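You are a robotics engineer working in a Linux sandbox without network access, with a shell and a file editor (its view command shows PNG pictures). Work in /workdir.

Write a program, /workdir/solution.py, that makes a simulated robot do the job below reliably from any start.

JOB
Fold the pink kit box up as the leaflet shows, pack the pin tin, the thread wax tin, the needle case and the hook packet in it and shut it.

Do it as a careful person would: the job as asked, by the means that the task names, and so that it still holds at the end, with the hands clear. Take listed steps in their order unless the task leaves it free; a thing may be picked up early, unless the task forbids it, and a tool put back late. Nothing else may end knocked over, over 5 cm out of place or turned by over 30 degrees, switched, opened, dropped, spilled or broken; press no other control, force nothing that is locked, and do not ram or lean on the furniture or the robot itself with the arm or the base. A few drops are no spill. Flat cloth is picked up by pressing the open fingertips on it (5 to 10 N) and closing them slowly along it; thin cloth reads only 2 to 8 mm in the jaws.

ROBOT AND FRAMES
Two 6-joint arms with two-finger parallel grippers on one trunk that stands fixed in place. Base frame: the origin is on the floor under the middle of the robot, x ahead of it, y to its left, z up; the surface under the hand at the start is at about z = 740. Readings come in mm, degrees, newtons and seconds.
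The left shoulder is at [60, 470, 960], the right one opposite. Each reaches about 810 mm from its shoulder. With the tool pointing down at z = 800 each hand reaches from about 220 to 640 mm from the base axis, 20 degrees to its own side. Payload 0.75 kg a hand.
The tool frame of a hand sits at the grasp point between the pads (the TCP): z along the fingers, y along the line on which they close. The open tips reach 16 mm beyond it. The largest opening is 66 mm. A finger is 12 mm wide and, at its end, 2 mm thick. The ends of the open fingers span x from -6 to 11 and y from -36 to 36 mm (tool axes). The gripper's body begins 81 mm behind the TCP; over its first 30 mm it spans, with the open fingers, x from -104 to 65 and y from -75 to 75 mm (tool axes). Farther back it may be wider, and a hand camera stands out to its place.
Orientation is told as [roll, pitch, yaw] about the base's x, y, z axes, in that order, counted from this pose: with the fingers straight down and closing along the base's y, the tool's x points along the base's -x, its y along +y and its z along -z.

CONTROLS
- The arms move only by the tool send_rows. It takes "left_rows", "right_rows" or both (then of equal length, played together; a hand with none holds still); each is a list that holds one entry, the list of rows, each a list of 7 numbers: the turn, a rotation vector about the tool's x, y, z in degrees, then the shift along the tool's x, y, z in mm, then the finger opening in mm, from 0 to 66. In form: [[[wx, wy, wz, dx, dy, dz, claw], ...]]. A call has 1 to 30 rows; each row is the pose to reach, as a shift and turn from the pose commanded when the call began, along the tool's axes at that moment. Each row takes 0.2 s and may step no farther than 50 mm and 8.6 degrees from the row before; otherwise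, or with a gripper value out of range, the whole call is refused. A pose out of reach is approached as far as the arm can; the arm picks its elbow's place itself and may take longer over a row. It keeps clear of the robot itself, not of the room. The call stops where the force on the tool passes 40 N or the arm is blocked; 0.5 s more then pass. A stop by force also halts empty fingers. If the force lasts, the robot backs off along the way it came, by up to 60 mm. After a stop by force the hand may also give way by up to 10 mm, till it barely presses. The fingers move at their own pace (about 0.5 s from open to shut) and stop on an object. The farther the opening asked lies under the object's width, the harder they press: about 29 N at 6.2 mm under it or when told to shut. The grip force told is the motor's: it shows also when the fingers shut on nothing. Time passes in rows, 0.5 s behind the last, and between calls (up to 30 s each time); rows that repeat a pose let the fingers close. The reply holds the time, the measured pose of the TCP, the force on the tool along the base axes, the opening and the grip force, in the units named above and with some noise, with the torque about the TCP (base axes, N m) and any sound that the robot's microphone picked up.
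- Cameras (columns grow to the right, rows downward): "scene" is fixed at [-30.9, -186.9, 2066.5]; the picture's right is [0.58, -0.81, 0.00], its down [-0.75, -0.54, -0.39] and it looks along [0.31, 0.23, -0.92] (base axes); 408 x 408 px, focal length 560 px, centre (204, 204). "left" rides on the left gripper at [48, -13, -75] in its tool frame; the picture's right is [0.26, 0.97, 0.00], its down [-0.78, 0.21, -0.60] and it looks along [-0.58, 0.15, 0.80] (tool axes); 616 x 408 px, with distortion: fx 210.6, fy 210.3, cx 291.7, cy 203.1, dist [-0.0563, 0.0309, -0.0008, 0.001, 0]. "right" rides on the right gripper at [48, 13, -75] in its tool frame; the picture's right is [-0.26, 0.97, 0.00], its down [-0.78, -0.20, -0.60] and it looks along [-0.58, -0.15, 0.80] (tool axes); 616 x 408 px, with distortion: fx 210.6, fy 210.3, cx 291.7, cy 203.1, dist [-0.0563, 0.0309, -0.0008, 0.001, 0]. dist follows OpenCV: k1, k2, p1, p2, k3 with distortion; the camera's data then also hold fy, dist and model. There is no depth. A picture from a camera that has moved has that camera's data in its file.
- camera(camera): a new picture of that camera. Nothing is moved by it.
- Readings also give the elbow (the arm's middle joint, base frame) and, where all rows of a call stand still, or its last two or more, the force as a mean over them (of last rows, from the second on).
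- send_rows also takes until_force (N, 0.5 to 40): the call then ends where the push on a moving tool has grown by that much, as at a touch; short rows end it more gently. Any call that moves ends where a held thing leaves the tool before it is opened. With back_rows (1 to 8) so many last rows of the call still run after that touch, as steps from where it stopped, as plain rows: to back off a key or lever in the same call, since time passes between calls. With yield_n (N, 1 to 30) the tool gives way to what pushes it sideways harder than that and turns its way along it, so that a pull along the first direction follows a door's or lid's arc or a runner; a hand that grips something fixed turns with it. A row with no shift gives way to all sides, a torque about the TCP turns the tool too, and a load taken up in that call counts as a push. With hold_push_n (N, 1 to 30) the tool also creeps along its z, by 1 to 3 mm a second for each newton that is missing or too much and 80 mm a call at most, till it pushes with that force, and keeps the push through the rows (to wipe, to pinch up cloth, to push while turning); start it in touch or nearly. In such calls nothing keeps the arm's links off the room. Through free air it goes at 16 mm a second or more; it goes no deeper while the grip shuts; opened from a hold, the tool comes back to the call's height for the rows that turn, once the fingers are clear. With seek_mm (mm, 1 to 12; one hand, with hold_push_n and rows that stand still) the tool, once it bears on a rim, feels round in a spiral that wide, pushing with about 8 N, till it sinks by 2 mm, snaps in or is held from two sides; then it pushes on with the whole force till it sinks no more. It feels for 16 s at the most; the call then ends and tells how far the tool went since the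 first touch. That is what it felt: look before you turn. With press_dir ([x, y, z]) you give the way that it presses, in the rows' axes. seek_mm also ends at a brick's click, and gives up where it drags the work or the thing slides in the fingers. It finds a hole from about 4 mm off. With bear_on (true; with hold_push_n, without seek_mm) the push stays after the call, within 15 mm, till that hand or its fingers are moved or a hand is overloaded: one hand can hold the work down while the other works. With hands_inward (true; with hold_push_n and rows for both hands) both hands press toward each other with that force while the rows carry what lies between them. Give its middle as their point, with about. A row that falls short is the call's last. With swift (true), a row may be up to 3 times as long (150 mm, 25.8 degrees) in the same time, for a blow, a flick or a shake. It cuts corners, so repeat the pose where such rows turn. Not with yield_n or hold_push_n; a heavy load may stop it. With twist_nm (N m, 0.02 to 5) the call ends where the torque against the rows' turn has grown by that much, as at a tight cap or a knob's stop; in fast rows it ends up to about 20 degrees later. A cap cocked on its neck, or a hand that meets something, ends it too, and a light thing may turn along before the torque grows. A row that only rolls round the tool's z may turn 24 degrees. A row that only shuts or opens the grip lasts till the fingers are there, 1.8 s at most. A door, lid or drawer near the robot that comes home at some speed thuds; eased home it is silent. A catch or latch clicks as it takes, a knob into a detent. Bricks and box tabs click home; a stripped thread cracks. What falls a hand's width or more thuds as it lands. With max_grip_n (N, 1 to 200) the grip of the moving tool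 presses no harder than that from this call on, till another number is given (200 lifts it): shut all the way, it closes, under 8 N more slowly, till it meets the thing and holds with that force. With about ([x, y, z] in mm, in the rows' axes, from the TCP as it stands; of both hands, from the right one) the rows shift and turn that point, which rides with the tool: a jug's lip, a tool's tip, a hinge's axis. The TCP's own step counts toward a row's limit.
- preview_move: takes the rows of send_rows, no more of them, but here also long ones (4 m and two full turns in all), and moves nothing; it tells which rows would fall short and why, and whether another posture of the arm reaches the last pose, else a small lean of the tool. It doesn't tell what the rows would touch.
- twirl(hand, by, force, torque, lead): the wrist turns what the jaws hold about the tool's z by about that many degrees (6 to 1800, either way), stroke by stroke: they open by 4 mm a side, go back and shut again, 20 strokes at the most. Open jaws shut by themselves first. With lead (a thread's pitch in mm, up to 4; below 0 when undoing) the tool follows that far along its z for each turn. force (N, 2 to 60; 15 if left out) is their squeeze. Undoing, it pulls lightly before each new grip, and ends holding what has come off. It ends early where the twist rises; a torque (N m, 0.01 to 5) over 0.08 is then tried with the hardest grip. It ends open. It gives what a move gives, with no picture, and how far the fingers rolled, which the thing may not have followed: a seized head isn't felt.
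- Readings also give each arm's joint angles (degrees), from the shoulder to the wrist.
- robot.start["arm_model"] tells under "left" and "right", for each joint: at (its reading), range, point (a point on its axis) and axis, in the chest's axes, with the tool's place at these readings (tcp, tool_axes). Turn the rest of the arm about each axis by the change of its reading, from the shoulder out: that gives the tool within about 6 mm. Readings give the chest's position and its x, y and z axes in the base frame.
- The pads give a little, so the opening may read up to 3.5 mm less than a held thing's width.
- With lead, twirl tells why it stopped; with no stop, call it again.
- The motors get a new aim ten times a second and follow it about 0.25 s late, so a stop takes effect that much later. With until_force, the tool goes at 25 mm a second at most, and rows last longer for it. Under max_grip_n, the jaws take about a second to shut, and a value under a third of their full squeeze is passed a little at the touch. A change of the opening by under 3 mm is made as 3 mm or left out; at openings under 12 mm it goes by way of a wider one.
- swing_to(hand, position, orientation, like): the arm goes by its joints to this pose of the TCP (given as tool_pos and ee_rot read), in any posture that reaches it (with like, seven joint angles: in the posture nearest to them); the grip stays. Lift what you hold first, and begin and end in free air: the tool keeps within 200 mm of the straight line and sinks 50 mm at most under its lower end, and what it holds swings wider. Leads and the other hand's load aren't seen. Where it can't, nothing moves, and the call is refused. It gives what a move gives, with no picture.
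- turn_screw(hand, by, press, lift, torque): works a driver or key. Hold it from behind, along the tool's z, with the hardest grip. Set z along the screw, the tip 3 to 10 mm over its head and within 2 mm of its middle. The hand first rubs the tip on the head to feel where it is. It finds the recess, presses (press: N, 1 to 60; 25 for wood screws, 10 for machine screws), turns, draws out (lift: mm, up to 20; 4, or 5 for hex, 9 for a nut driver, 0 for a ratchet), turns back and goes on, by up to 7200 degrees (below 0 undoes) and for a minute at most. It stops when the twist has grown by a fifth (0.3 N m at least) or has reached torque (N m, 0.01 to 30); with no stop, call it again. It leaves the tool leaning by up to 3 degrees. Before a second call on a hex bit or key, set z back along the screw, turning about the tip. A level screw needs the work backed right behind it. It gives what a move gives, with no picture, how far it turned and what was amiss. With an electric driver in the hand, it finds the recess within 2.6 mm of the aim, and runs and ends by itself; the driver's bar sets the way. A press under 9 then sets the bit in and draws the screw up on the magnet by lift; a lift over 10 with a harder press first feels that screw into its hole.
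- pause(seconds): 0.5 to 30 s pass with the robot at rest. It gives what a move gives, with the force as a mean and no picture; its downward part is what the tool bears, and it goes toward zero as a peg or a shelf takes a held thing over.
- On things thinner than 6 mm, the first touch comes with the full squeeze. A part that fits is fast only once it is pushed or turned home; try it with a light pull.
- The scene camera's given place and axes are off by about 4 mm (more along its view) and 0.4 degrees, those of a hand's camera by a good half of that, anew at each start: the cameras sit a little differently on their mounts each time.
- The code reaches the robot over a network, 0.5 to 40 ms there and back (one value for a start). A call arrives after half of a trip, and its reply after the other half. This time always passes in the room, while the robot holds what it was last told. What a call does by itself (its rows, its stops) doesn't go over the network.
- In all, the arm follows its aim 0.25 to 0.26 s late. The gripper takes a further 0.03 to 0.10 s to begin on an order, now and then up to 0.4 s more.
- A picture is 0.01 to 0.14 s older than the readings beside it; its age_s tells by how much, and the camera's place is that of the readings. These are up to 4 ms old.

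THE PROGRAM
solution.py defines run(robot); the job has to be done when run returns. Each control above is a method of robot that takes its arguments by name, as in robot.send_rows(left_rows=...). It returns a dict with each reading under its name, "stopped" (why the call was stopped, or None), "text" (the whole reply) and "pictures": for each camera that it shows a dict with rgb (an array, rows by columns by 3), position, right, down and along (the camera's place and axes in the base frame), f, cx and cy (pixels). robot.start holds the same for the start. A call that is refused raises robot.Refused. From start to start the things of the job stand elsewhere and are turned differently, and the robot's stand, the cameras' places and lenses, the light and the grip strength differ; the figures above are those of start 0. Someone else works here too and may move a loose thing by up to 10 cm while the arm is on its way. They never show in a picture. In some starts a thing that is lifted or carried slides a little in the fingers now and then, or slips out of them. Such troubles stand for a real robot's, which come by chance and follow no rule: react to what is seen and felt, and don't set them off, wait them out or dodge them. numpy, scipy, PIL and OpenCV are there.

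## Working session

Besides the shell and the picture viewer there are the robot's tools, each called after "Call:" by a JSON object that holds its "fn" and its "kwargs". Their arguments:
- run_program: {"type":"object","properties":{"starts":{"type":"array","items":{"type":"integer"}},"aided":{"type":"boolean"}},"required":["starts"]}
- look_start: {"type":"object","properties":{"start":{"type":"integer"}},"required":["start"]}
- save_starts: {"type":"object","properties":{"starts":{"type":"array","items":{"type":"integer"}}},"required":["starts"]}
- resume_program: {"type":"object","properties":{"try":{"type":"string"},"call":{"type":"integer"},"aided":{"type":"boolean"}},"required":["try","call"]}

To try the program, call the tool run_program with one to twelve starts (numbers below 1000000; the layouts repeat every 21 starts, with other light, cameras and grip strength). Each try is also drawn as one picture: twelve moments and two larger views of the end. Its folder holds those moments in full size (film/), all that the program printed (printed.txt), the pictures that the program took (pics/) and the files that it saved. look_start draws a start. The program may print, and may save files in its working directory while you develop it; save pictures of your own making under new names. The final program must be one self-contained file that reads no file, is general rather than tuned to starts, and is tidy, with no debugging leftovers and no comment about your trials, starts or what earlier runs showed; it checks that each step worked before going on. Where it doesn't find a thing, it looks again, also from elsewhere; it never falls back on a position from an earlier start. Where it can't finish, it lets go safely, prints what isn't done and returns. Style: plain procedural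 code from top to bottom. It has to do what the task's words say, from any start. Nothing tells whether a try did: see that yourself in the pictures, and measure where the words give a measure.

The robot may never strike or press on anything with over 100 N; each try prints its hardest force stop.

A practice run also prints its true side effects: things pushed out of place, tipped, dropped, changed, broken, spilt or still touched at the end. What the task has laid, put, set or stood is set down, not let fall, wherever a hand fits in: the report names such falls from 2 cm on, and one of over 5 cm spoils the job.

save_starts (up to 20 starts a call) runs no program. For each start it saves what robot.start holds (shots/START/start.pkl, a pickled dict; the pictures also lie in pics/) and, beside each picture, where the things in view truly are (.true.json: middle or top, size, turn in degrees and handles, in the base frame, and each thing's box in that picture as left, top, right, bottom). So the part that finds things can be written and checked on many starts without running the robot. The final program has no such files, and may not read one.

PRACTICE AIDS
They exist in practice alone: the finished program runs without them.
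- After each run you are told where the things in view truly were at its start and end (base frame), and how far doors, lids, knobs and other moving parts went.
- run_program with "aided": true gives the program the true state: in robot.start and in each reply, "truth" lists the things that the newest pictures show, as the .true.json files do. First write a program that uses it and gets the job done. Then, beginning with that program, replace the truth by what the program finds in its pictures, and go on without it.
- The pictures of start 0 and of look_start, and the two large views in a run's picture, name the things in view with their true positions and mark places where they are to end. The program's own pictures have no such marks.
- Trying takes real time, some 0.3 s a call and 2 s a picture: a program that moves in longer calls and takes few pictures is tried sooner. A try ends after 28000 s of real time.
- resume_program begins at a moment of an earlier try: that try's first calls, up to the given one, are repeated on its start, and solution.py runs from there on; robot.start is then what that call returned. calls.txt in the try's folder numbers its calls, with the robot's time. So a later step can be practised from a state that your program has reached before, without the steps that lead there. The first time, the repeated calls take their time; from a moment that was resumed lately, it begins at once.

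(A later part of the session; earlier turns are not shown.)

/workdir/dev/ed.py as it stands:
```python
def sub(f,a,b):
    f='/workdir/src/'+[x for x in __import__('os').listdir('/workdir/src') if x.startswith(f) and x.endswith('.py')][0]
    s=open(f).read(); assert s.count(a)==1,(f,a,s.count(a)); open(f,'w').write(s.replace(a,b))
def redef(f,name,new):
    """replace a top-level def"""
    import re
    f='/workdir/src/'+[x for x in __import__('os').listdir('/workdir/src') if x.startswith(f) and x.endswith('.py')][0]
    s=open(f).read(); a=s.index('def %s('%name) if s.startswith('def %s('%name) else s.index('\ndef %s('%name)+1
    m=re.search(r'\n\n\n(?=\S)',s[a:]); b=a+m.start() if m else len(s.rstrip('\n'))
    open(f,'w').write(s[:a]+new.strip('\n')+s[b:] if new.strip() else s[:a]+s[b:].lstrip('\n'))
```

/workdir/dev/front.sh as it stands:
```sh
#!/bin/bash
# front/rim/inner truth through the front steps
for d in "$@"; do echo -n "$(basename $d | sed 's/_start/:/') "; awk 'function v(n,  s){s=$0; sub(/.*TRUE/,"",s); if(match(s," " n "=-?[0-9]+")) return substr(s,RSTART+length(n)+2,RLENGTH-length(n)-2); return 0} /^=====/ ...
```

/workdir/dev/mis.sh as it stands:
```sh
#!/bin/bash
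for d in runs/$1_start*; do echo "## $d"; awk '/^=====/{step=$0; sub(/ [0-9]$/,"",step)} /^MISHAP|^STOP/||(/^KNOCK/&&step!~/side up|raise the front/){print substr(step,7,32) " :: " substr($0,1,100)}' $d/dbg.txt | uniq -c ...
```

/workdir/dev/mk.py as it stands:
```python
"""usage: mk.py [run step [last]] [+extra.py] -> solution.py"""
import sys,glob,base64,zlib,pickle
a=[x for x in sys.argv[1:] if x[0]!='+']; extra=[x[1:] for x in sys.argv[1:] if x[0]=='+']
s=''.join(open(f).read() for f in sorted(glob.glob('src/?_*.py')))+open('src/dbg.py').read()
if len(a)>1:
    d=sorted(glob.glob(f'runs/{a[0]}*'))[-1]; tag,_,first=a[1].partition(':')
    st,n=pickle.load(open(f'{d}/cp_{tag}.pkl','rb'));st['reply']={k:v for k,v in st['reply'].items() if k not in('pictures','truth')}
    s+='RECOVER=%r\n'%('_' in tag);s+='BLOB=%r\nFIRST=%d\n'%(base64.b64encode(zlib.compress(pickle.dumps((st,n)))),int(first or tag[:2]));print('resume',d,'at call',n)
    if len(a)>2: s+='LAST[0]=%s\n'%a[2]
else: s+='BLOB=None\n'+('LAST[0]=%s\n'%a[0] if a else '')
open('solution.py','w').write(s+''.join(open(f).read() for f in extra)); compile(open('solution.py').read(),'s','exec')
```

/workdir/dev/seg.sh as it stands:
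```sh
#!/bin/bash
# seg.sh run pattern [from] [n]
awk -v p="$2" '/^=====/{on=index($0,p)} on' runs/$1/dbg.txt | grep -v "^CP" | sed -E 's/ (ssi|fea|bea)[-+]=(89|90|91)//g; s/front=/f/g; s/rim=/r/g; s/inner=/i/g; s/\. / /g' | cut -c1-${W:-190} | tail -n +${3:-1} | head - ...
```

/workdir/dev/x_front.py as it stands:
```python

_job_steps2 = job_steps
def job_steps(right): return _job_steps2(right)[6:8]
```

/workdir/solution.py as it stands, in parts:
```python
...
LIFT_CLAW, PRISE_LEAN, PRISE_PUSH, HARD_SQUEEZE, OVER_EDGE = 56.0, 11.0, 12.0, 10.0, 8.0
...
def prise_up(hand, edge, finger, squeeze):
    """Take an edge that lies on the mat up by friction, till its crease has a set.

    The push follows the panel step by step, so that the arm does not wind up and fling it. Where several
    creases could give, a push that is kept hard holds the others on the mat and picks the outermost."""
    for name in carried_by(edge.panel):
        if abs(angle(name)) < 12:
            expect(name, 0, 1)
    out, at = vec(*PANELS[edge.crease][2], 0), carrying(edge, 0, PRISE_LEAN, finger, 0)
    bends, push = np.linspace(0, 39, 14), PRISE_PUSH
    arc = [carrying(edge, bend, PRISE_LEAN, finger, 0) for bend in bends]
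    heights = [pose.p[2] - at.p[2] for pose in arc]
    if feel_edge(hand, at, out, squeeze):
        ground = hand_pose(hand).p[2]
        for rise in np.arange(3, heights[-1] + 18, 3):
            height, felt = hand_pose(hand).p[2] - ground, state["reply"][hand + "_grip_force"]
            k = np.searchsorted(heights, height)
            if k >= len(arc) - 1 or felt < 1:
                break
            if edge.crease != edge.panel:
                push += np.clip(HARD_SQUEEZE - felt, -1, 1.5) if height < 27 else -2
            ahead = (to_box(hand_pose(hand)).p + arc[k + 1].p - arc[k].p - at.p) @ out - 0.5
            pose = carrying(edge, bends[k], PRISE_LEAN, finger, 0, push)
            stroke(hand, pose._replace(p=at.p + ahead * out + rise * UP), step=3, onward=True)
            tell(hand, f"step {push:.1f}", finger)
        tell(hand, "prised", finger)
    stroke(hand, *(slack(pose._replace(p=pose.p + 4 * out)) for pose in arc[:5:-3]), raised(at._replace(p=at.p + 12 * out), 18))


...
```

Call:
{"fn": "run_program", "kwargs": {"starts": [46,2102,2103,2104,2107,55], "aided": true}}

```text
start 46: the program ran to its end; ended at 257 s after 144 calls; force stops 0; side effects: none; picture: runs/097_start46/film.png
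truly, at the start (base frame, mm): pink kit box middle [392.0, -108.0, 741.0], turned -177.0 degrees; pin tin middle [544.0, 319.0, 757.0], turned -87.0 degrees; pink kit box inside top [392.0, -109.0, 743.0], turned -177.0 degrees; thread wax tin middle [548.0, 239.0, 757.0], turned -87.0 degrees; needle case middle [471.0, 275.0, 757.0], turned -83.0 degrees; hook packet middle [398.0, 271.0, 757.0], turned -92.0 degrees; pink kit box front wall middle [386.0, -12.0, 741.0], turned to -0.0 degrees (shut 90.0, open 0.0); pink kit box wall top middle [385.0, 15.0, 741.0], turned to -0.0 degrees (shut 90.0, open 0.0); pink kit box inner wall middle [383.0, 42.0, 741.0], turned to -0.0 degrees (shut 90.0, open 0.0); pink kit box right front ear middle [266.0, -17.0, 741.0], turned to -0.0 degrees (shut 90.0, open 0.0); pink kit box right side middle [271.0, -115.0, 741.0], turned to 0.0 degrees (shut 90.0, open 0.0); pink kit box left front ear middle [507.0, -4.0, 741.0], turned to -0.0 degrees (shut 90.0, open 0.0); pink kit box back wall middle [397.0, -203.0, 741.0], turned to -0.0 degrees (shut 90.0, open 0.0); pink kit box left side middle [512.0, -101.0, 741.0], turned to 0.0 degrees (shut 90.0, open 0.0); pink kit box right back ear middle [277.0, -210.0, 741.0], turned to 0.0 degrees (shut 90.0, open 0.0); notions board middle [476.0, 275.0, 744.0], turned -87.0 degrees
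truly, at the end (base frame, mm): pink kit box middle [392.0, -36.0, 742.0], turned 170.0 degrees; pin tin middle [544.0, 319.0, 757.0], turned -87.0 degrees; pink kit box inside top [392.0, -37.0, 743.0], turned 170.0 degrees; thread wax tin middle [548.0, 239.0, 757.0], turned -87.0 degrees; needle case middle [471.0, 275.0, 757.0], turned -83.0 degrees; hook packet middle [398.0, 271.0, 757.0], turned -92.0 degrees; pink kit box lid flap middle [345.0, -304.0, 742.0], turned to 0.1 degrees (shut 90.0, open 0.0); pink kit box right lid wing middle [251.0, -203.0, 742.0], turned to 0.1 degrees (shut 90.0, open 0.0); pink kit box lid middle [360.0, -219.0, 742.0], turned to 0.1 degrees (shut 90.0, open 0.0); notions board middle [476.0, 275.0, 744.0], turned -87.0 degrees; pink kit box left lid wing middle [468.0, -241.0, 742.0], turned to 0.1 degrees (shut 90.0, open 0.0); pink kit box right back ear middle [257.0, -109.0, 742.0], turned to 0.0 degrees (shut 90.0, open 0.0); pink kit box back wall middle [375.0, -130.0, 742.0], turned to -0.1 degrees (shut 90.0, open 0.0); pink kit box inner wall middle [411.0, 75.0, 798.0], turned to 58.6 degrees (shut 90.0, open 0.0); pink kit box right front ear middle [290.0, 81.0, 742.0], turned to 0.1 degrees (shut 90.0, open 0.0); pink kit box wall top middle [411.0, 75.0, 773.0], turned to 1.3 degrees (shut 90.0, open 0.0)
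truly, parts that move: pink kit box front wall turns from 90 (shut) to 0 (open) degrees: -0 at the start, -0.1 to 89.6 on the way, 37.3 at the end; pink kit box wall top turns from 90 (shut) to 0 (open) degrees: -0 at the start, -0 to 14.1 on the way, 1.3 at the end; pink kit box inner wall turns from 90 (shut) to 0 (open) degrees: -0 at the start, -0 to 102.8 on the way, 58.6 at the end; pink kit box right front ear turns from 90 (shut) to 0 (open) degrees: -0 at the start, -0 to 0.1 on the way, 0.1 at the end; pink kit box right side turns from 90 (shut) to 0 (open) degrees: 0 at the start, 0 to 0.4 on the way, 0.4 at the end; pink kit box left front ear turns from 90 (shut) to 0 (open) degrees: -0 at the start, -0 to 0.1 on the way, 0.1 at the end; pink kit box back wall turns from 90 (shut) to 0 (open) degrees: -0 at the start, -0.1 to -0 on the way, -0.1 at the end; pink kit box left side turns from 90 (shut) to 0 (open) degrees: 0 at the start, 0 to 0.1 on the way, 0.1 at the end
The box is folded, packed and shut.

start 2102: the program ran to its end; ended at 278 s after 154 calls; force stops 0; side effects: none; picture: runs/097_start2102/film.png
truly, at the start (base frame, mm): pink kit box middle [396.0, -114.0, 741.0], turned -163.0 degrees; pin tin middle [515.0, 344.0, 757.0], turned -71.0 degrees; pink kit box inside top [397.0, -116.0, 743.0], turned -163.0 degrees; thread wax tin middle [541.0, 268.0, 757.0], turned -71.0 degrees; needle case middle [458.0, 282.0, 757.0], turned -67.0 degrees; hook packet middle [388.0, 258.0, 757.0], turned -76.0 degrees; pink kit box front wall middle [368.0, -23.0, 741.0], turned to -0.0 degrees (shut 90.0, open 0.0); pink kit box wall top middle [360.0, 3.0, 741.0], turned to -0.0 degrees (shut 90.0, open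 0.0); pink kit box inner wall middle [352.0, 29.0, 741.0], turned to -0.0 degrees (shut 90.0, open 0.0); pink kit box right front ear middle [252.0, -57.0, 741.0], turned to -0.0 degrees (shut 90.0, open 0.0); pink kit box right side middle [281.0, -150.0, 741.0], turned to 0.0 degrees (shut 90.0, open 0.0); notions board middle [462.0, 284.0, 744.0], turned -71.0 degrees; pink kit box left front ear middle [482.0, 14.0, 741.0], turned to -0.0 degrees (shut 90.0, open 0.0); pink kit box back wall middle [425.0, -206.0, 741.0], turned to -0.0 degrees (shut 90.0, open 0.0); pink kit box left side middle [511.0, -79.0, 741.0], turned to 0.0 degrees (shut 90.0, open 0.0); pink kit box right back ear middle [309.0, -241.0, 741.0], turned to 0.0 degrees (shut 90.0, open 0.0)
truly, at the end (base frame, mm): pink kit box middle [384.0, -36.0, 742.0], turned 171.0 degrees; pin tin middle [515.0, 344.0, 757.0], turned -71.0 degrees; pink kit box inside top [384.0, -37.0, 743.0], turned 171.0 degrees; thread wax tin middle [541.0, 268.0, 757.0], turned -71.0 degrees; needle case middle [458.0, 282.0, 757.0], turned -67.0 degrees; hook packet middle [388.0, 258.0, 757.0], turned -76.0 degrees; pink kit box lid flap middle [341.0, -305.0, 742.0], turned to 0.0 degrees (shut 90.0, open 0.0); pink kit box right lid wing middle [246.0, -205.0, 742.0], turned to 0.1 degrees (shut 90.0, open 0.0); pink kit box lid middle [355.0, -220.0, 742.0], turned to 0.0 degrees (shut 90.0, open 0.0); notions board middle [462.0, 284.0, 744.0], turned -71.0 degrees; pink kit box left lid wing middle [463.0, -240.0, 742.0], turned to 0.1 degrees (shut 90.0, open 0.0); pink kit box right back ear middle [250.0, -111.0, 742.0], turned to 0.0 degrees (shut 90.0, open 0.0); pink kit box back wall middle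 [369.0, -130.0, 742.0], turned to -0.1 degrees (shut 90.0, open 0.0); pink kit box inner wall middle [402.0, 77.0, 796.0], turned to 58.5 degrees (shut 90.0, open 0.0); pink kit box right front ear middle [281.0, 80.0, 742.0], turned to 0.1 degrees (shut 90.0, open 0.0); pink kit box wall top middle [402.0, 77.0, 771.0], turned to 1.3 degrees (shut 90.0, open 0.0)
truly, parts that move: pink kit box front wall turns from 90 (shut) to 0 (open) degrees: -0 at the start, -0.1 to 84.3 on the way, 34.8 at the end; pink kit box wall top turns from 90 (shut) to 0 (open) degrees: -0 at the start, -0.1 to 14.4 on the way, 1.3 at the end; pink kit box inner wall turns from 90 (shut) to 0 (open) degrees: -0 at the start, -0 to 102.9 on the way, 58.5 at the end; pink kit box right front ear turns from 90 (shut) to 0 (open) degrees: -0 at the start, -0 to 0.1 on the way, 0.1 at the end; pink kit box right side turns from 90 (shut) to 0 (open) degrees: 0 at the start, 0 to 0.1 on the way, 0.1 at the end; pink kit box left front ear turns from 90 (shut) to 0 (open) degrees: -0 at the start, -0 to 0.1 on the way, 0.1 at the end; pink kit box back wall turns from 90 (shut) to 0 (open) degrees: -0 at the start, -0.1 to -0 on the way, -0.1 at the end; pink kit box left side turns from 90 (shut) to 0 (open) degrees: 0 at the start, 0 to 0 on the way, 0 at the end
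The box is folded, packed and shut.

start 2103: the program ran to its end; ended at 364 s after 229 calls; force stops 0; side effects: none; picture: runs/097_start2103/film.png
truly, at the start (base frame, mm): pink kit box middle [457.0, -120.0, 741.0], turned -1.0 degrees; pin tin middle [508.0, 326.0, 757.0], turned -84.0 degrees; pink kit box inside top [457.0, -118.0, 743.0], turned -1.0 degrees; thread wax tin middle [516.0, 247.0, 757.0], turned -84.0 degrees; needle case middle [437.0, 279.0, 757.0], turned -80.0 degrees; hook packet middle [365.0, 271.0, 757.0], turned -89.0 degrees; notions board middle [442.0, 279.0, 744.0], turned -84.0 degrees; pink kit box lid flap middle [461.0, 153.0, 741.0], turned to 0.0 degrees (shut 90.0, open 0.0); pink kit box left back ear middle [338.0, -23.0, 741.0], turned to 0.0 degrees (shut 90.0, open 0.0); pink kit box left side middle [337.0, -118.0, 741.0], turned to 0.0 degrees (shut 90.0, open 0.0); pink kit box left lid wing middle [350.0, 71.0, 741.0], turned to 0.0 degrees (shut 90.0, open 0.0); pink kit box lid middle [460.0, 67.0, 741.0], turned to 0.0 degrees (shut 90.0, open 0.0); pink kit box left front ear middle [336.0, -215.0, 741.0], turned to -0.0 degrees (shut 90.0, open 0.0); pink kit box back wall middle [459.0, -24.0, 741.0], turned to -0.0 degrees (shut 90.0, open 0.0); pink kit box right lid wing middle [570.0, 68.0, 741.0], turned to 0.0 degrees (shut 90.0, open 0.0); pink kit box front wall middle [456.0, -215.0, 741.0], turned to -0.0 degrees (shut 90.0, open 0.0)
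truly, at the end (base frame, mm): pink kit box middle [400.0, -120.0, 742.0], turned -23.0 degrees; pin tin middle [508.0, 326.0, 757.0], turned -84.0 degrees; pink kit box inside top [401.0, -119.0, 743.0], turned -23.0 degrees; thread wax tin middle [516.0, 247.0, 757.0], turned -84.0 degrees; needle case middle [437.0, 279.0, 757.0], turned -80.0 degrees; hook packet middle [365.0, 271.0, 757.0], turned -89.0 degrees; pink kit box inner wall middle [355.0, -224.0, 798.0], turned to 56.6 degrees (shut 90.0, open 0.0); pink kit box wall top middle [355.0, -224.0, 773.0], turned to 1.3 degrees (shut 90.0, open 0.0); pink kit box front wall middle [364.0, -204.0, 756.0], turned to 37.3 degrees (shut 90.0, open 0.0); notions board middle [442.0, 279.0, 744.0], turned -84.0 degrees; pink kit box left front ear middle [251.0, -162.0, 742.0], turned to 0.0 degrees (shut 90.0, open 0.0); pink kit box right front ear middle [472.0, -258.0, 742.0], turned to 0.2 degrees (shut 90.0, open 0.0); pink kit box left lid wing middle [374.0, 97.0, 742.0], turned to 0.1 degrees (shut 90.0, open 0.0); pink kit box left side middle [289.0, -73.0, 742.0], turned to 0.2 degrees (shut 90.0, open 0.0); pink kit box right side middle [511.0, -168.0, 742.0], turned to 0.2 degrees (shut 90.0, open 0.0); pink kit box lid flap middle [508.0, 130.0, 742.0], turned to 0.1 degrees (shut 90.0, open 0.0)
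truly, parts that move: pink kit box lid flap turns from 90 (shut) to 0 (open) degrees: 0 at the start, 0 to 0.1 on the way, 0.1 at the end; pink kit box left back ear turns from 90 (shut) to 0 (open) degrees: 0 at the start, 0 to 0.1 on the way, 0.1 at the end; pink kit box left side turns from 90 (shut) to 0 (open) degrees: 0 at the start, 0 to 0.2 on the way, 0.2 at the end; pink kit box left lid wing turns from 90 (shut) to 0 (open) degrees: 0 at the start, 0 to 0.1 on the way, 0.1 at the end; pink kit box lid turns from 90 (shut) to 0 (open) degrees: 0 at the start, 0 to 0 on the way, -0 at the end; pink kit box left front ear turns from 90 (shut) to 0 (open) degrees: -0 at the start, -0 to -0 on the way, 0 at the end; pink kit box back wall turns from 90 (shut) to 0 (open) degrees: -0 at the start, -0.1 to -0 on the way, -0 at the end; pink kit box right lid wing turns from 90 (shut) to 0 (open) degrees: 0 at the start, 0 to 0.1 on the way, 0.1 at the end
The box is folded, packed and shut.

start 2104: the program ran to its end; ended at 264 s after 153 calls; force stops 0; side effects: none; picture: runs/097_start2104/film.png
truly, at the start (base frame, mm): pink kit box middle [392.0, -108.0, 741.0], turned -177.0 degrees; pin tin middle [544.0, 319.0, 757.0], turned -87.0 degrees; pink kit box inside top [392.0, -109.0, 743.0], turned -177.0 degrees; thread wax tin middle [548.0, 239.0, 757.0], turned -87.0 degrees; needle case middle [471.0, 275.0, 757.0], turned -83.0 degrees; hook packet middle [398.0, 271.0, 757.0], turned -92.0 degrees; pink kit box front wall middle [386.0, -12.0, 741.0], turned to -0.0 degrees (shut 90.0, open 0.0); pink kit box wall top middle [385.0, 15.0, 741.0], turned to -0.0 degrees (shut 90.0, open 0.0); pink kit box inner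 wall middle [383.0, 42.0, 741.0], turned to -0.0 degrees (shut 90.0, open 0.0); pink kit box right front ear middle [266.0, -17.0, 741.0], turned to -0.0 degrees (shut 90.0, open 0.0); pink kit box right side middle [271.0, -115.0, 741.0], turned to 0.0 degrees (shut 90.0, open 0.0); pink kit box left front ear middle [507.0, -4.0, 741.0], turned to -0.0 degrees (shut 90.0, open 0.0); pink kit box left side middle [512.0, -101.0, 741.0], turned to 0.0 degrees (shut 90.0, open 0.0); pink kit box back wall middle [397.0, -203.0, 741.0], turned to -0.0 degrees (shut 90.0, open 0.0); pink kit box right back ear middle [277.0, -210.0, 741.0], turned to 0.0 degrees (shut 90.0, open 0.0); pink kit box left back ear middle [518.0, -196.0, 741.0], turned to 0.0 degrees (shut 90.0, open 0.0)
truly, at the end (base frame, mm): pink kit box middle [387.0, -42.0, 742.0], turned 169.0 degrees; pin tin middle [544.0, 319.0, 757.0], turned -87.0 degrees; pink kit box inside top [387.0, -43.0, 743.0], turned 169.0 degrees; thread wax tin middle [548.0, 239.0, 757.0], turned -87.0 degrees; needle case middle [471.0, 275.0, 757.0], turned -83.0 degrees; hook packet middle [398.0, 271.0, 757.0], turned -92.0 degrees; pink kit box lid flap middle [334.0, -309.0, 742.0], turned to 0.0 degrees (shut 90.0, open 0.0); pink kit box right lid wing middle [242.0, -206.0, 742.0], turned to 0.1 degrees (shut 90.0, open 0.0); pink kit box lid middle [350.0, -224.0, 742.0], turned to 0.0 degrees (shut 90.0, open 0.0); notions board middle [476.0, 275.0, 744.0], turned -87.0 degrees; pink kit box left lid wing middle [458.0, -249.0, 742.0], turned to 0.1 degrees (shut 90.0, open 0.0); pink kit box back wall middle [368.0, -135.0, 742.0], turned to -0.1 degrees (shut 90.0, open 0.0); pink kit box right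 back ear middle [250.0, -111.0, 742.0], turned to 0.1 degrees (shut 90.0, open 0.0); pink kit box inner wall middle [409.0, 70.0, 797.0], turned to 58.2 degrees (shut 90.0, open 0.0); pink kit box right front ear middle [288.0, 78.0, 742.0], turned to 0.1 degrees (shut 90.0, open 0.0); pink kit box wall top middle [409.0, 70.0, 771.0], turned to 1.3 degrees (shut 90.0, open 0.0)
truly, parts that move: pink kit box front wall turns from 90 (shut) to 0 (open) degrees: -0 at the start, -0.1 to 85.6 on the way, 35.4 at the end; pink kit box wall top turns from 90 (shut) to 0 (open) degrees: -0 at the start, -0.2 to 14.2 on the way, 1.3 at the end; pink kit box inner wall turns from 90 (shut) to 0 (open) degrees: -0 at the start, -0 to 102.2 on the way, 58.2 at the end; pink kit box right front ear turns from 90 (shut) to 0 (open) degrees: -0 at the start, -0 to 0.1 on the way, 0.1 at the end; pink kit box right side turns from 90 (shut) to 0 (open) degrees: 0 at the start, 0 to 0.2 on the way, 0.2 at the end; pink kit box left front ear turns from 90 (shut) to 0 (open) degrees: -0 at the start, -0 to 0.1 on the way, 0.1 at the end; pink kit box left side turns from 90 (shut) to 0 (open) degrees: 0 at the start, 0 to 0.1 on the way, 0.1 at the end; pink kit box back wall turns from 90 (shut) to 0 (open) degrees: -0 at the start, -0.1 to -0 on the way, -0.1 at the end
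The box is folded, packed and shut.

start 2107: the program ran to its end; ended at 235 s after 135 calls; force stops 0; side effects: none; picture: runs/097_start2107/film.png
truly, at the start (base frame, mm): pink kit box middle [377.0, -102.0, 741.0], turned 12.0 degrees; pin tin middle [527.0, 326.0, 757.0], turned -95.0 degrees; pink kit box inside top [377.0, -100.0, 743.0], turned 12.0 degrees; thread wax tin middle [520.0, 247.0, 757.0], turned -95.0 degrees; needle case middle [449.0, 293.0, 757.0], turned -91.0 degrees; hook packet middle [376.0, 299.0, 757.0], turned -100.0 degrees; pink kit box back wall middle [357.0, -8.0, 741.0], turned to -0.0 degrees (shut 90.0, open 0.0); pink kit box left side middle [259.0, -127.0, 741.0], turned to 0.0 degrees (shut 90.0, open 0.0); pink kit box left back ear middle [239.0, -34.0, 741.0], turned to 0.0 degrees (shut 90.0, open 0.0); pink kit box front wall middle [398.0, -195.0, 741.0], turned to -0.0 degrees (shut 90.0, open 0.0); notions board middle [454.0, 293.0, 744.0], turned -95.0 degrees; pink kit box right side middle [495.0, -76.0, 741.0], turned to 0.0 degrees (shut 90.0, open 0.0); pink kit box wall top middle [403.0, -222.0, 741.0], turned to -0.0 degrees (shut 90.0, open 0.0); pink kit box left front ear middle [280.0, -223.0, 741.0], turned to -0.0 degrees (shut 90.0, open 0.0); pink kit box right back ear middle [475.0, 17.0, 741.0], turned to 0.0 degrees (shut 90.0, open 0.0); pink kit box lid middle [338.0, 80.0, 741.0], turned to 0.0 degrees (shut 90.0, open 0.0)
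truly, at the end (base frame, mm): pink kit box middle [396.0, -121.0, 742.0], turned -23.0 degrees; pin tin middle [527.0, 326.0, 757.0], turned -95.0 degrees; pink kit box inside top [397.0, -119.0, 743.0], turned -23.0 degrees; thread wax tin middle [520.0, 247.0, 757.0], turned -95.0 degrees; needle case middle [449.0, 293.0, 757.0], turned -91.0 degrees; hook packet middle [376.0, 299.0, 757.0], turned -100.0 degrees; pink kit box inner wall middle [351.0, -226.0, 797.0], turned to 56.0 degrees (shut 90.0, open 0.0); pink kit box wall top middle [351.0, -225.0, 772.0], turned to 1.3 degrees (shut 90.0, open 0.0); pink kit box front wall middle [360.0, -205.0, 756.0], turned to 35.7 degrees (shut 90.0, open 0.0); notions board middle [454.0, 293.0, 744.0], turned -95.0 degrees; pink kit box left front ear middle [247.0, -163.0, 742.0], turned to 0.0 degrees (shut 90.0, open 0.0); pink kit box right front ear middle [468.0, -258.0, 742.0], turned to 0.1 degrees (shut 90.0, open 0.0); pink kit box left lid wing middle [370.0, 97.0, 742.0], turned to 0.1 degrees (shut 90.0, open 0.0); pink kit box left side middle [286.0, -73.0, 742.0], turned to 0.1 degrees (shut 90.0, open 0.0); pink kit box right side middle [507.0, -169.0, 742.0], turned to 0.6 degrees (shut 90.0, open 0.0); pink kit box lid flap middle [504.0, 129.0, 742.0], turned to 0.4 degrees (shut 90.0, open 0.0)
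truly, parts that move: pink kit box back wall turns from 90 (shut) to 0 (open) degrees: -0 at the start, -0 to -0 on the way, -0 at the end; pink kit box left side turns from 90 (shut) to 0 (open) degrees: 0 at the start, 0 to 0.1 on the way, 0.1 at the end; pink kit box left back ear turns from 90 (shut) to 0 (open) degrees: 0 at the start, 0 to 0.1 on the way, 0.1 at the end; pink kit box front wall turns from 90 (shut) to 0 (open) degrees: -0 at the start, -0 to 78.2 on the way, 35.7 at the end; pink kit box right side turns from 90 (shut) to 0 (open) degrees: 0 at the start, 0 to 0.6 on the way, 0.6 at the end; pink kit box wall top turns from 90 (shut) to 0 (open) degrees: -0 at the start, -0.6 to 14.4 on the way, 1.3 at the end; pink kit box left front ear turns from 90 (shut) to 0 (open) degrees: -0 at the start, -0 to -0 on the way, 0 at the end; pink kit box right back ear turns from 90 (shut) to 0 (open) degrees: 0 at the start, 0 to 0.1 on the way, 0.1 at the end
The box is folded, packed and shut.

start 55: the program ran to its end; ended at 324 s after 198 calls; force stops 0; side effects: none; picture: runs/097_start55/film.png
truly, at the start (base frame, mm): pink kit box middle [432.0, -75.0, 741.0], turned 12.0 degrees; pin tin middle [533.0, 375.0, 757.0], turned -85.0 degrees; pink kit box inside top [432.0, -73.0, 743.0], turned 12.0 degrees; thread wax tin middle [540.0, 296.0, 757.0], turned -85.0 degrees; needle case middle [462.0, 328.0, 757.0], turned -81.0 degrees; hook packet middle [389.0, 322.0, 757.0], turned -90.0 degrees; pink kit box left back ear middle [294.0, -7.0, 741.0], turned to 0.0 degrees (shut 90.0, open 0.0); pink kit box back wall middle [412.0, 19.0, 741.0], turned to -0.0 degrees (shut 90.0, open 0.0); pink kit box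 left side middle [314.0, -100.0, 741.0], turned to 0.0 degrees (shut 90.0, open 0.0); pink kit box left lid wing middle [285.0, 87.0, 741.0], turned to 0.0 degrees (shut 90.0, open 0.0); pink kit box lid middle [393.0, 108.0, 741.0], turned to 0.0 degrees (shut 90.0, open 0.0); pink kit box left front ear middle [335.0, -195.0, 741.0], turned to -0.0 degrees (shut 90.0, open 0.0); pink kit box front wall middle [452.0, -168.0, 741.0], turned to -0.0 degrees (shut 90.0, open 0.0); pink kit box right back ear middle [530.0, 44.0, 741.0], turned to 0.0 degrees (shut 90.0, open 0.0); notions board middle [467.0, 329.0, 744.0], turned -85.0 degrees; pink kit box wall top middle [458.0, -195.0, 741.0], turned to -0.0 degrees (shut 90.0, open 0.0)
truly, at the end (base frame, mm): pink kit box middle [379.0, -125.0, 742.0], turned -24.0 degrees; pin tin middle [533.0, 375.0, 757.0], turned -85.0 degrees; pink kit box inside top [380.0, -123.0, 743.0], turned -24.0 degrees; thread wax tin middle [540.0, 296.0, 757.0], turned -85.0 degrees; needle case middle [462.0, 328.0, 757.0], turned -81.0 degrees; hook packet middle [389.0, 322.0, 757.0], turned -90.0 degrees; pink kit box inner wall middle [333.0, -227.0, 797.0], turned to 12.7 degrees (shut 90.0, open 0.0); pink kit box wall top middle [333.0, -228.0, 770.0], turned to 50.0 degrees (shut 90.0, open 0.0); pink kit box front wall middle [342.0, -209.0, 754.0], turned to 31.1 degrees (shut 90.0, open 0.0); notions board middle [467.0, 329.0, 744.0], turned -85.0 degrees; pink kit box left front ear middle [229.0, -165.0, 742.0], turned to 0.0 degrees (shut 90.0, open 0.0); pink kit box right front ear middle [450.0, -263.0, 742.0], turned to 0.0 degrees (shut 90.0, open 0.0); pink kit box left lid wing middle [356.0, 93.0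, 742.0], turned to 0.1 degrees (shut 90.0, open 0.0); pink kit box left side middle [269.0, -76.0, 742.0], turned to 0.1 degrees (shut 90.0, open 0.0); pink kit box right side middle [489.0, -174.0, 742.0], turned to 0.3 degrees (shut 90.0, open 0.0); pink kit box lid flap middle [490.0, 124.0, 742.0], turned to 0.1 degrees (shut 90.0, open 0.0)
truly, parts that move: pink kit box left back ear turns from 90 (shut) to 0 (open) degrees: 0 at the start, 0 to 0 on the way, 0 at the end; pink kit box back wall turns from 90 (shut) to 0 (open) degrees: -0 at the start, -0 to -0 on the way, -0 at the end; pink kit box left side turns from 90 (shut) to 0 (open) degrees: 0 at the start, 0 to 0.1 on the way, 0.1 at the end; pink kit box left lid wing turns from 90 (shut) to 0 (open) degrees: 0 at the start, 0 to 0.1 on the way, 0.1 at the end; pink kit box lid turns from 90 (shut) to 0 (open) degrees: 0 at the start, 0 to 0 on the way, 0 at the end; pink kit box left front ear turns from 90 (shut) to 0 (open) degrees: -0 at the start, -0 to -0 on the way, 0 at the end; pink kit box front wall turns from 90 (shut) to 0 (open) degrees: -0 at the start, -0 to 74.1 on the way, 31.1 at the end; pink kit box right back ear turns from 90 (shut) to 0 (open) degrees: 0 at the start, 0 to 0.1 on the way, 0.1 at the end
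The box is folded, packed and shut.
```

```bash
cd /workdir && dev/front.sh runs/097_*; dev/mis.sh 097; for r in 097_start55 097_start2103; do W=130 dev/seg.sh $r "raise the front" 1 200 | grep "push\|step\|prised\|PLAN" | sed -E 's/ (ssi|fea|bea)[-+]=[-0-9]+//g' | cut -c1-110 | tail -42; echo; done
```

```text
097:2102 pr 0/8/56  up 83/9/45  he 84/9/44  fr 45/1/26  tw 29/11/102  he 29/10/103  fr 35/1/58  x0
097:2103 pr 0/11/42  up 88/7/28  he 90/6/27  fr 48/1/19  tw 33/11/99  he 33/10/99  fr 37/1/57  x0
097:2104 pr 0/10/56  up 84/9/46  he 86/8/44  fr 46/1/27  tw 30/11/101  he 30/10/102  fr 35/1/58  x0
097:2107 pr 0/12/43  up 77/13/50  he 78/12/49  fr 41/1/26  tw 34/11/98  he 34/10/98  fr 36/1/56  x0
097:46 pr 0/8/46  up 88/7/31  he 90/6/29  fr 48/1/22  tw 30/11/102  he 30/10/103  fr 37/1/59  x0
097:55 pr 1/0/0  pr 16/37/25  up 73/43/24  he 74/42/22  fr 39/22/11  tw 28/86/27  he 28/89/25  fr 31/50/13  x0
## runs/097_start2102
## runs/097_start2103
## runs/097_start2104
## runs/097_start2107
## runs/097_start46
## runs/097_start55
PLAN 24/25 l [0 200] l15 hold [0 -30] l0
PLAN 24/25 l [0 200] l15 hold [0 -30] l0
PLAN 24/25 l [0 200] l15 hold [0 -30] l0
PLAN 24/25 l [0 200] l15 hold [0 -30] l0
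PLAN 24/25 l [0 200] l15 hold [0 -30] l0
PLAN 19/25 r ((0, -170.9), 20, -1) hold [-50 10] l35
[111] push 0 r tip[0.6 -180 -1.] err[1 -7.8 -1.1] F30 w58.2 g4.8 (380,-125,1,-24)
[112] push 11.0 r tip[2.4 -171.6 0.1] err[2.8 6.8 0.8] F12 w56.7 g0.1 (380,-125,1,-24)
[113] push 13.0 r tip[1.3 -170.8 -0.5] err[1.8 1.8 -0.] F21 w58.0 g4.5 (380,-125,1,-23)
[114] push 15.0 r tip[1.7 -170.2 -0.7] err[2.3 1.1 -0.1] F27 w59.0 g8.4 (380,-124,1,-23)
[115] step 13.5 r tip[1.9 -169.4 0.7] err[2.3 0.2 -2.] F17 w58.6 g6.7 (380,-124,1,-23) f1
[116] step 15.0 r tip[1.8 -169.3 2.3] err[2.1 -0.7 -3.4] F19 w59.0 g7.7 (380,-124,1,-23) f2
[117] step 16.5 r tip[2 -168.5 5.5] err[2.3 -0.1 -3.] F23 w59.6 g9.7 (380,-123,1,-23) f2 r2 i2
[118] step 16.8 r tip[2.1 -167.9 8.8] err[2.4 -1 -2.7] F23 w59.4 g9.6 (380,-123,1,-23) f2 r4 i4
[119] step 17.2 r tip[2.1 -167 11.4] err[2.6 -1.2 -3.1] F24 w59.2 g9.2 (380,-123,1,-23) r7 i7
[120] step 18.0 r tip[2.3 -165.8 15.3] err[2.8 -0.5 -2.2] F23 w59.4 g9.1 (380,-122,1,-23) r9 i10
[121] step 18.9 r tip[2.7 -164 18.6] err[3.2 -0.5 -1.9] F25 w59.4 g9.3 (380,-122,1,-23) r11 i12
[122] step 19.6 r tip[2.6 -162.5 22.2] err[3.1 -0.5 -1.3] F24 w59.4 g8.6 (380,-122,1,-23) r13 i14
[123] step 21.0 r tip[-0.2 -142.6 30.9] err[0.2 16 5.3] F7 w56.7 g0.1 (380,-122,1,-23) f1
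[123] prised r tip[-0.2 -142.6 30.9] err[0.2 16 5.3] F7 w56.7 g0.1 (380,-122,1,-23) f1
[128] push 0 r tip[0.9 -176.7 -1.1] err[1.1 -4.9 -1.1] F22 w57.5 g2.7 (380,-122,1,-23) f1
[129] push 12.0 r tip[-0.8 -169.4 -0.9] err[-0.8 6.8 -0.3] F6 w57.5 g3.2 (380,-122,1,-23) f1
[130] push 14.0 r tip[-0.6 -169.3 -1.2] err[-0.3 1 -0.9] F29 w58.8 g6.7 (380,-122,1,-23) f1
[131] push 16.0 r tip[-0.5 -168.2 -1.3] err[-0.1 1 -0.9] F30 w58.8 g9.8 (381,-121,1,-22) f1
[132] step 12.2 r tip[-0.5 -168.1 -0.9] err[-0.1 -0.7 -3.7] F19 w57.8 g7.0 (381,-121,1,-22) f1
[133] step 13.7 r tip[-0 -168 1.5] err[0.3 -0.7 -4.3] F20 w58.2 g8.2 (381,-121,1,-22) f3
[134] step 15.2 r tip[0.3 -168 4.6] err[0.6 -0.9 -4.2] F22 w58.4 g8.2 (381,-121,1,-22) f4 r1
[135] step 16.7 r tip[0.9 -167.1 8.1] err[1.1 -0.4 -3.6] F23 w59.0 g10.5 (381,-120,1,-22) f4 r2 i2
[136] step 16.2 r tip[1.1 -166.5 10.4] err[1.5 -1 -4.3] F26 w58.8 g9.0 (381,-120,1,-22) f3 r4 i4
[137] step 17.2 r tip[1.2 -164.6 14.7] err[1.5 -0.1 -2.9] F24 w58.8 g9.7 (381,-120,1,-22) r10 i10
[138] step 17.5 r tip[1.5 -163.5 17.3] err[1.8 -1.1 -3.4] F25 w58.8 g10.3 (381,-120,1,-22) r11 i12
[139] step 17.2 r tip[1.4 -162.6 19.7] err[1.7 -1.1 -3.8] F26 w58.8 g10.0 (381,-120,1,-22) r13 i13
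[140] step 17.2 r tip[0.6 -152.8 27.6] err[0.6 6.6 1.4] F11 w57.1 g4.4 (381,-119,1,-22) f1 r18 i26
[141] step 15.2 r tip[-0.8 -142.1 31.6] err[-0.6 8.4 2.6] F17 w56.7 g2.6 (381,-119,1,-22) f13 r18 i23
[142] step 13.2 r tip[-1.3 -133.8 33.9] err[-1.3 6.4 1.6] F17 w56.7 g2.7 (381,-119,1,-22) f8 r30 i28
[143] step 11.2 r tip[-1.6 -127.4 35.1] err[-1.4 4.3 -0.3] F17 w56.7 g2.1 (381,-119,1,-22) f14 r32 i25
[144] step 9.2 r tip[-1.8 -123 37.8] err[-1.6 2.4 -0.9] F17 w56.7 g2.9 (381,-119,1,-22) f16 r37 i25
[144] prised r tip[-1.8 -123 37.8] err[-1.6 2.4 -0.9] F17 w56.7 g2.9 (381,-119,1,-22) f16 r37 i25

PLAN 24/25 l [0 200] l15 hold [0 -30] l0
PLAN 24/25 l [0 200] l15 hold [0 -30] l0
PLAN 24/25 l [0 200] l15 hold [0 -30] l0
PLAN 24/25 l [0 200] l15 hold [0 -30] l0
PLAN 24/25 l [0 200] l15 hold [0 -30] l0
PLAN 21/25 r ((0, -170.9), 25, -1) hold [-50 10] l35
[115] push 0 r tip[0 -173.6 -0.9] err[0.2 -2.7 -1.1] F20 w55.7 g2.7 (400,-129,1,-20)
[116] push 11.0 r tip[2.2 -169.1 -0.7] err[2.1 4.7 -0.4] F9 w56.8 g7.2 (400,-128,1,-19)
[117] push 13.0 r tip[2.4 -168.6 -1.] err[2.6 0.6 -0.8] F25 w56.8 g6.7 (401,-127,1,-19)
[118] push 15.0 r tip[3.3 -167.4 -0.7] err[3.5 1.4 -0.2] F25 w57.5 g8.9 (401,-126,1,-19)
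[119] step 13.1 r tip[3.3 -166.8 0.5] err[3.4 0.1 -2.2] F20 w57.3 g8.3 (401,-126,1,-18) f1
[120] step 14.6 r tip[3.4 -166.8 1.3] err[3.5 -0.9 -4.5] F22 w57.5 g9.2 (401,-126,1,-18) f1
[121] step 15.4 r tip[3.5 -166 5.3] err[3.7 -0.2 -3.6] F25 w57.5 g9.7 (401,-125,1,-18) f3 r1
[122] step 15.7 r tip[3.7 -166.1 7.7] err[3.9 -1.4 -4.2] F24 w57.7 g9.4 (401,-125,1,-18) f3 r2 i2
[123] step 16.3 r tip[4.1 -163.8 14.] err[4.2 1.4 -0.5] F18 w59.1 g10.2 (401,-124,1,-18) r9 i9
[124] step 16.1 r tip[4.2 -163.2 15.1] err[4.3 -1.6 -2.4] F24 w59.3 g9.4 (401,-124,1,-18) r9 i10
[125] step 16.7 r tip[4.1 -162.2 18.3] err[4.2 -1.3 -2.2] F24 w59.3 g9.6 (401,-124,1,-18) r11 i12
[126] step 17.1 r tip[4.4 -160.6 21.4] err[4.5 -0.5 -1.9] F25 w59.3 g9.8 (402,-124,1,-18) r13 i14
[127] step 17.3 r tip[4.5 -158.8 24.3] err[4.7 -0.2 -2.] F26 w59.3 g10.1 (402,-124,1,-18) r14 i17
[128] step 17.2 r tip[4.2 -154.6 30.5] err[4.5 2.1 1.4] F23 w58.9 g8.5 (402,-124,1,-18) r14 i26
[129] step 15.2 r tip[4 -150.1 35.] err[4.1 2.4 2.6] F21 w58.4 g7.4 (402,-124,1,-18) r12 i36
[130] step 13.2 r tip[3.9 -147.3 37.6] err[4 0.4 2.3] F18 w58.2 g5.5 (402,-124,1,-18) r11 i42
[130] prised r tip[3.9 -147.3 37.6] err[4 0.4 2.3] F18 w58.2 g5.5 (402,-124,1,-18) r11 i42
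```

```bash
cd /workdir && cat > /tmp/e1.py <<'EOF'
exec(open('dev/ed.py').read())
sub('d_','''    bends, push = np.linspace(0, 39, 14), PRISE_PUSH
''','''    bends, push, several = np.linspace(0, 39, 14), PRISE_PUSH, edge.crease != edge.panel
''')
sub('d_','''            if k >= len(arc) - 1 or felt < 1:
                break
            if edge.crease != edge.panel:
''','''            if k >= len(arc) - 1 or felt < (HARD_SQUEEZE / 2 if several and height > 15 else 1):
                break
            if several:
''')
EOF
python3 /tmp/e1.py; python3 dev/mk.py +dev/x_front.py; cat >> solution.py <<'EOF'
import builtins
print = lambda *a, **k: builtins.print(*a, **k) if k else None
EOF
```

```text
(no output)
```

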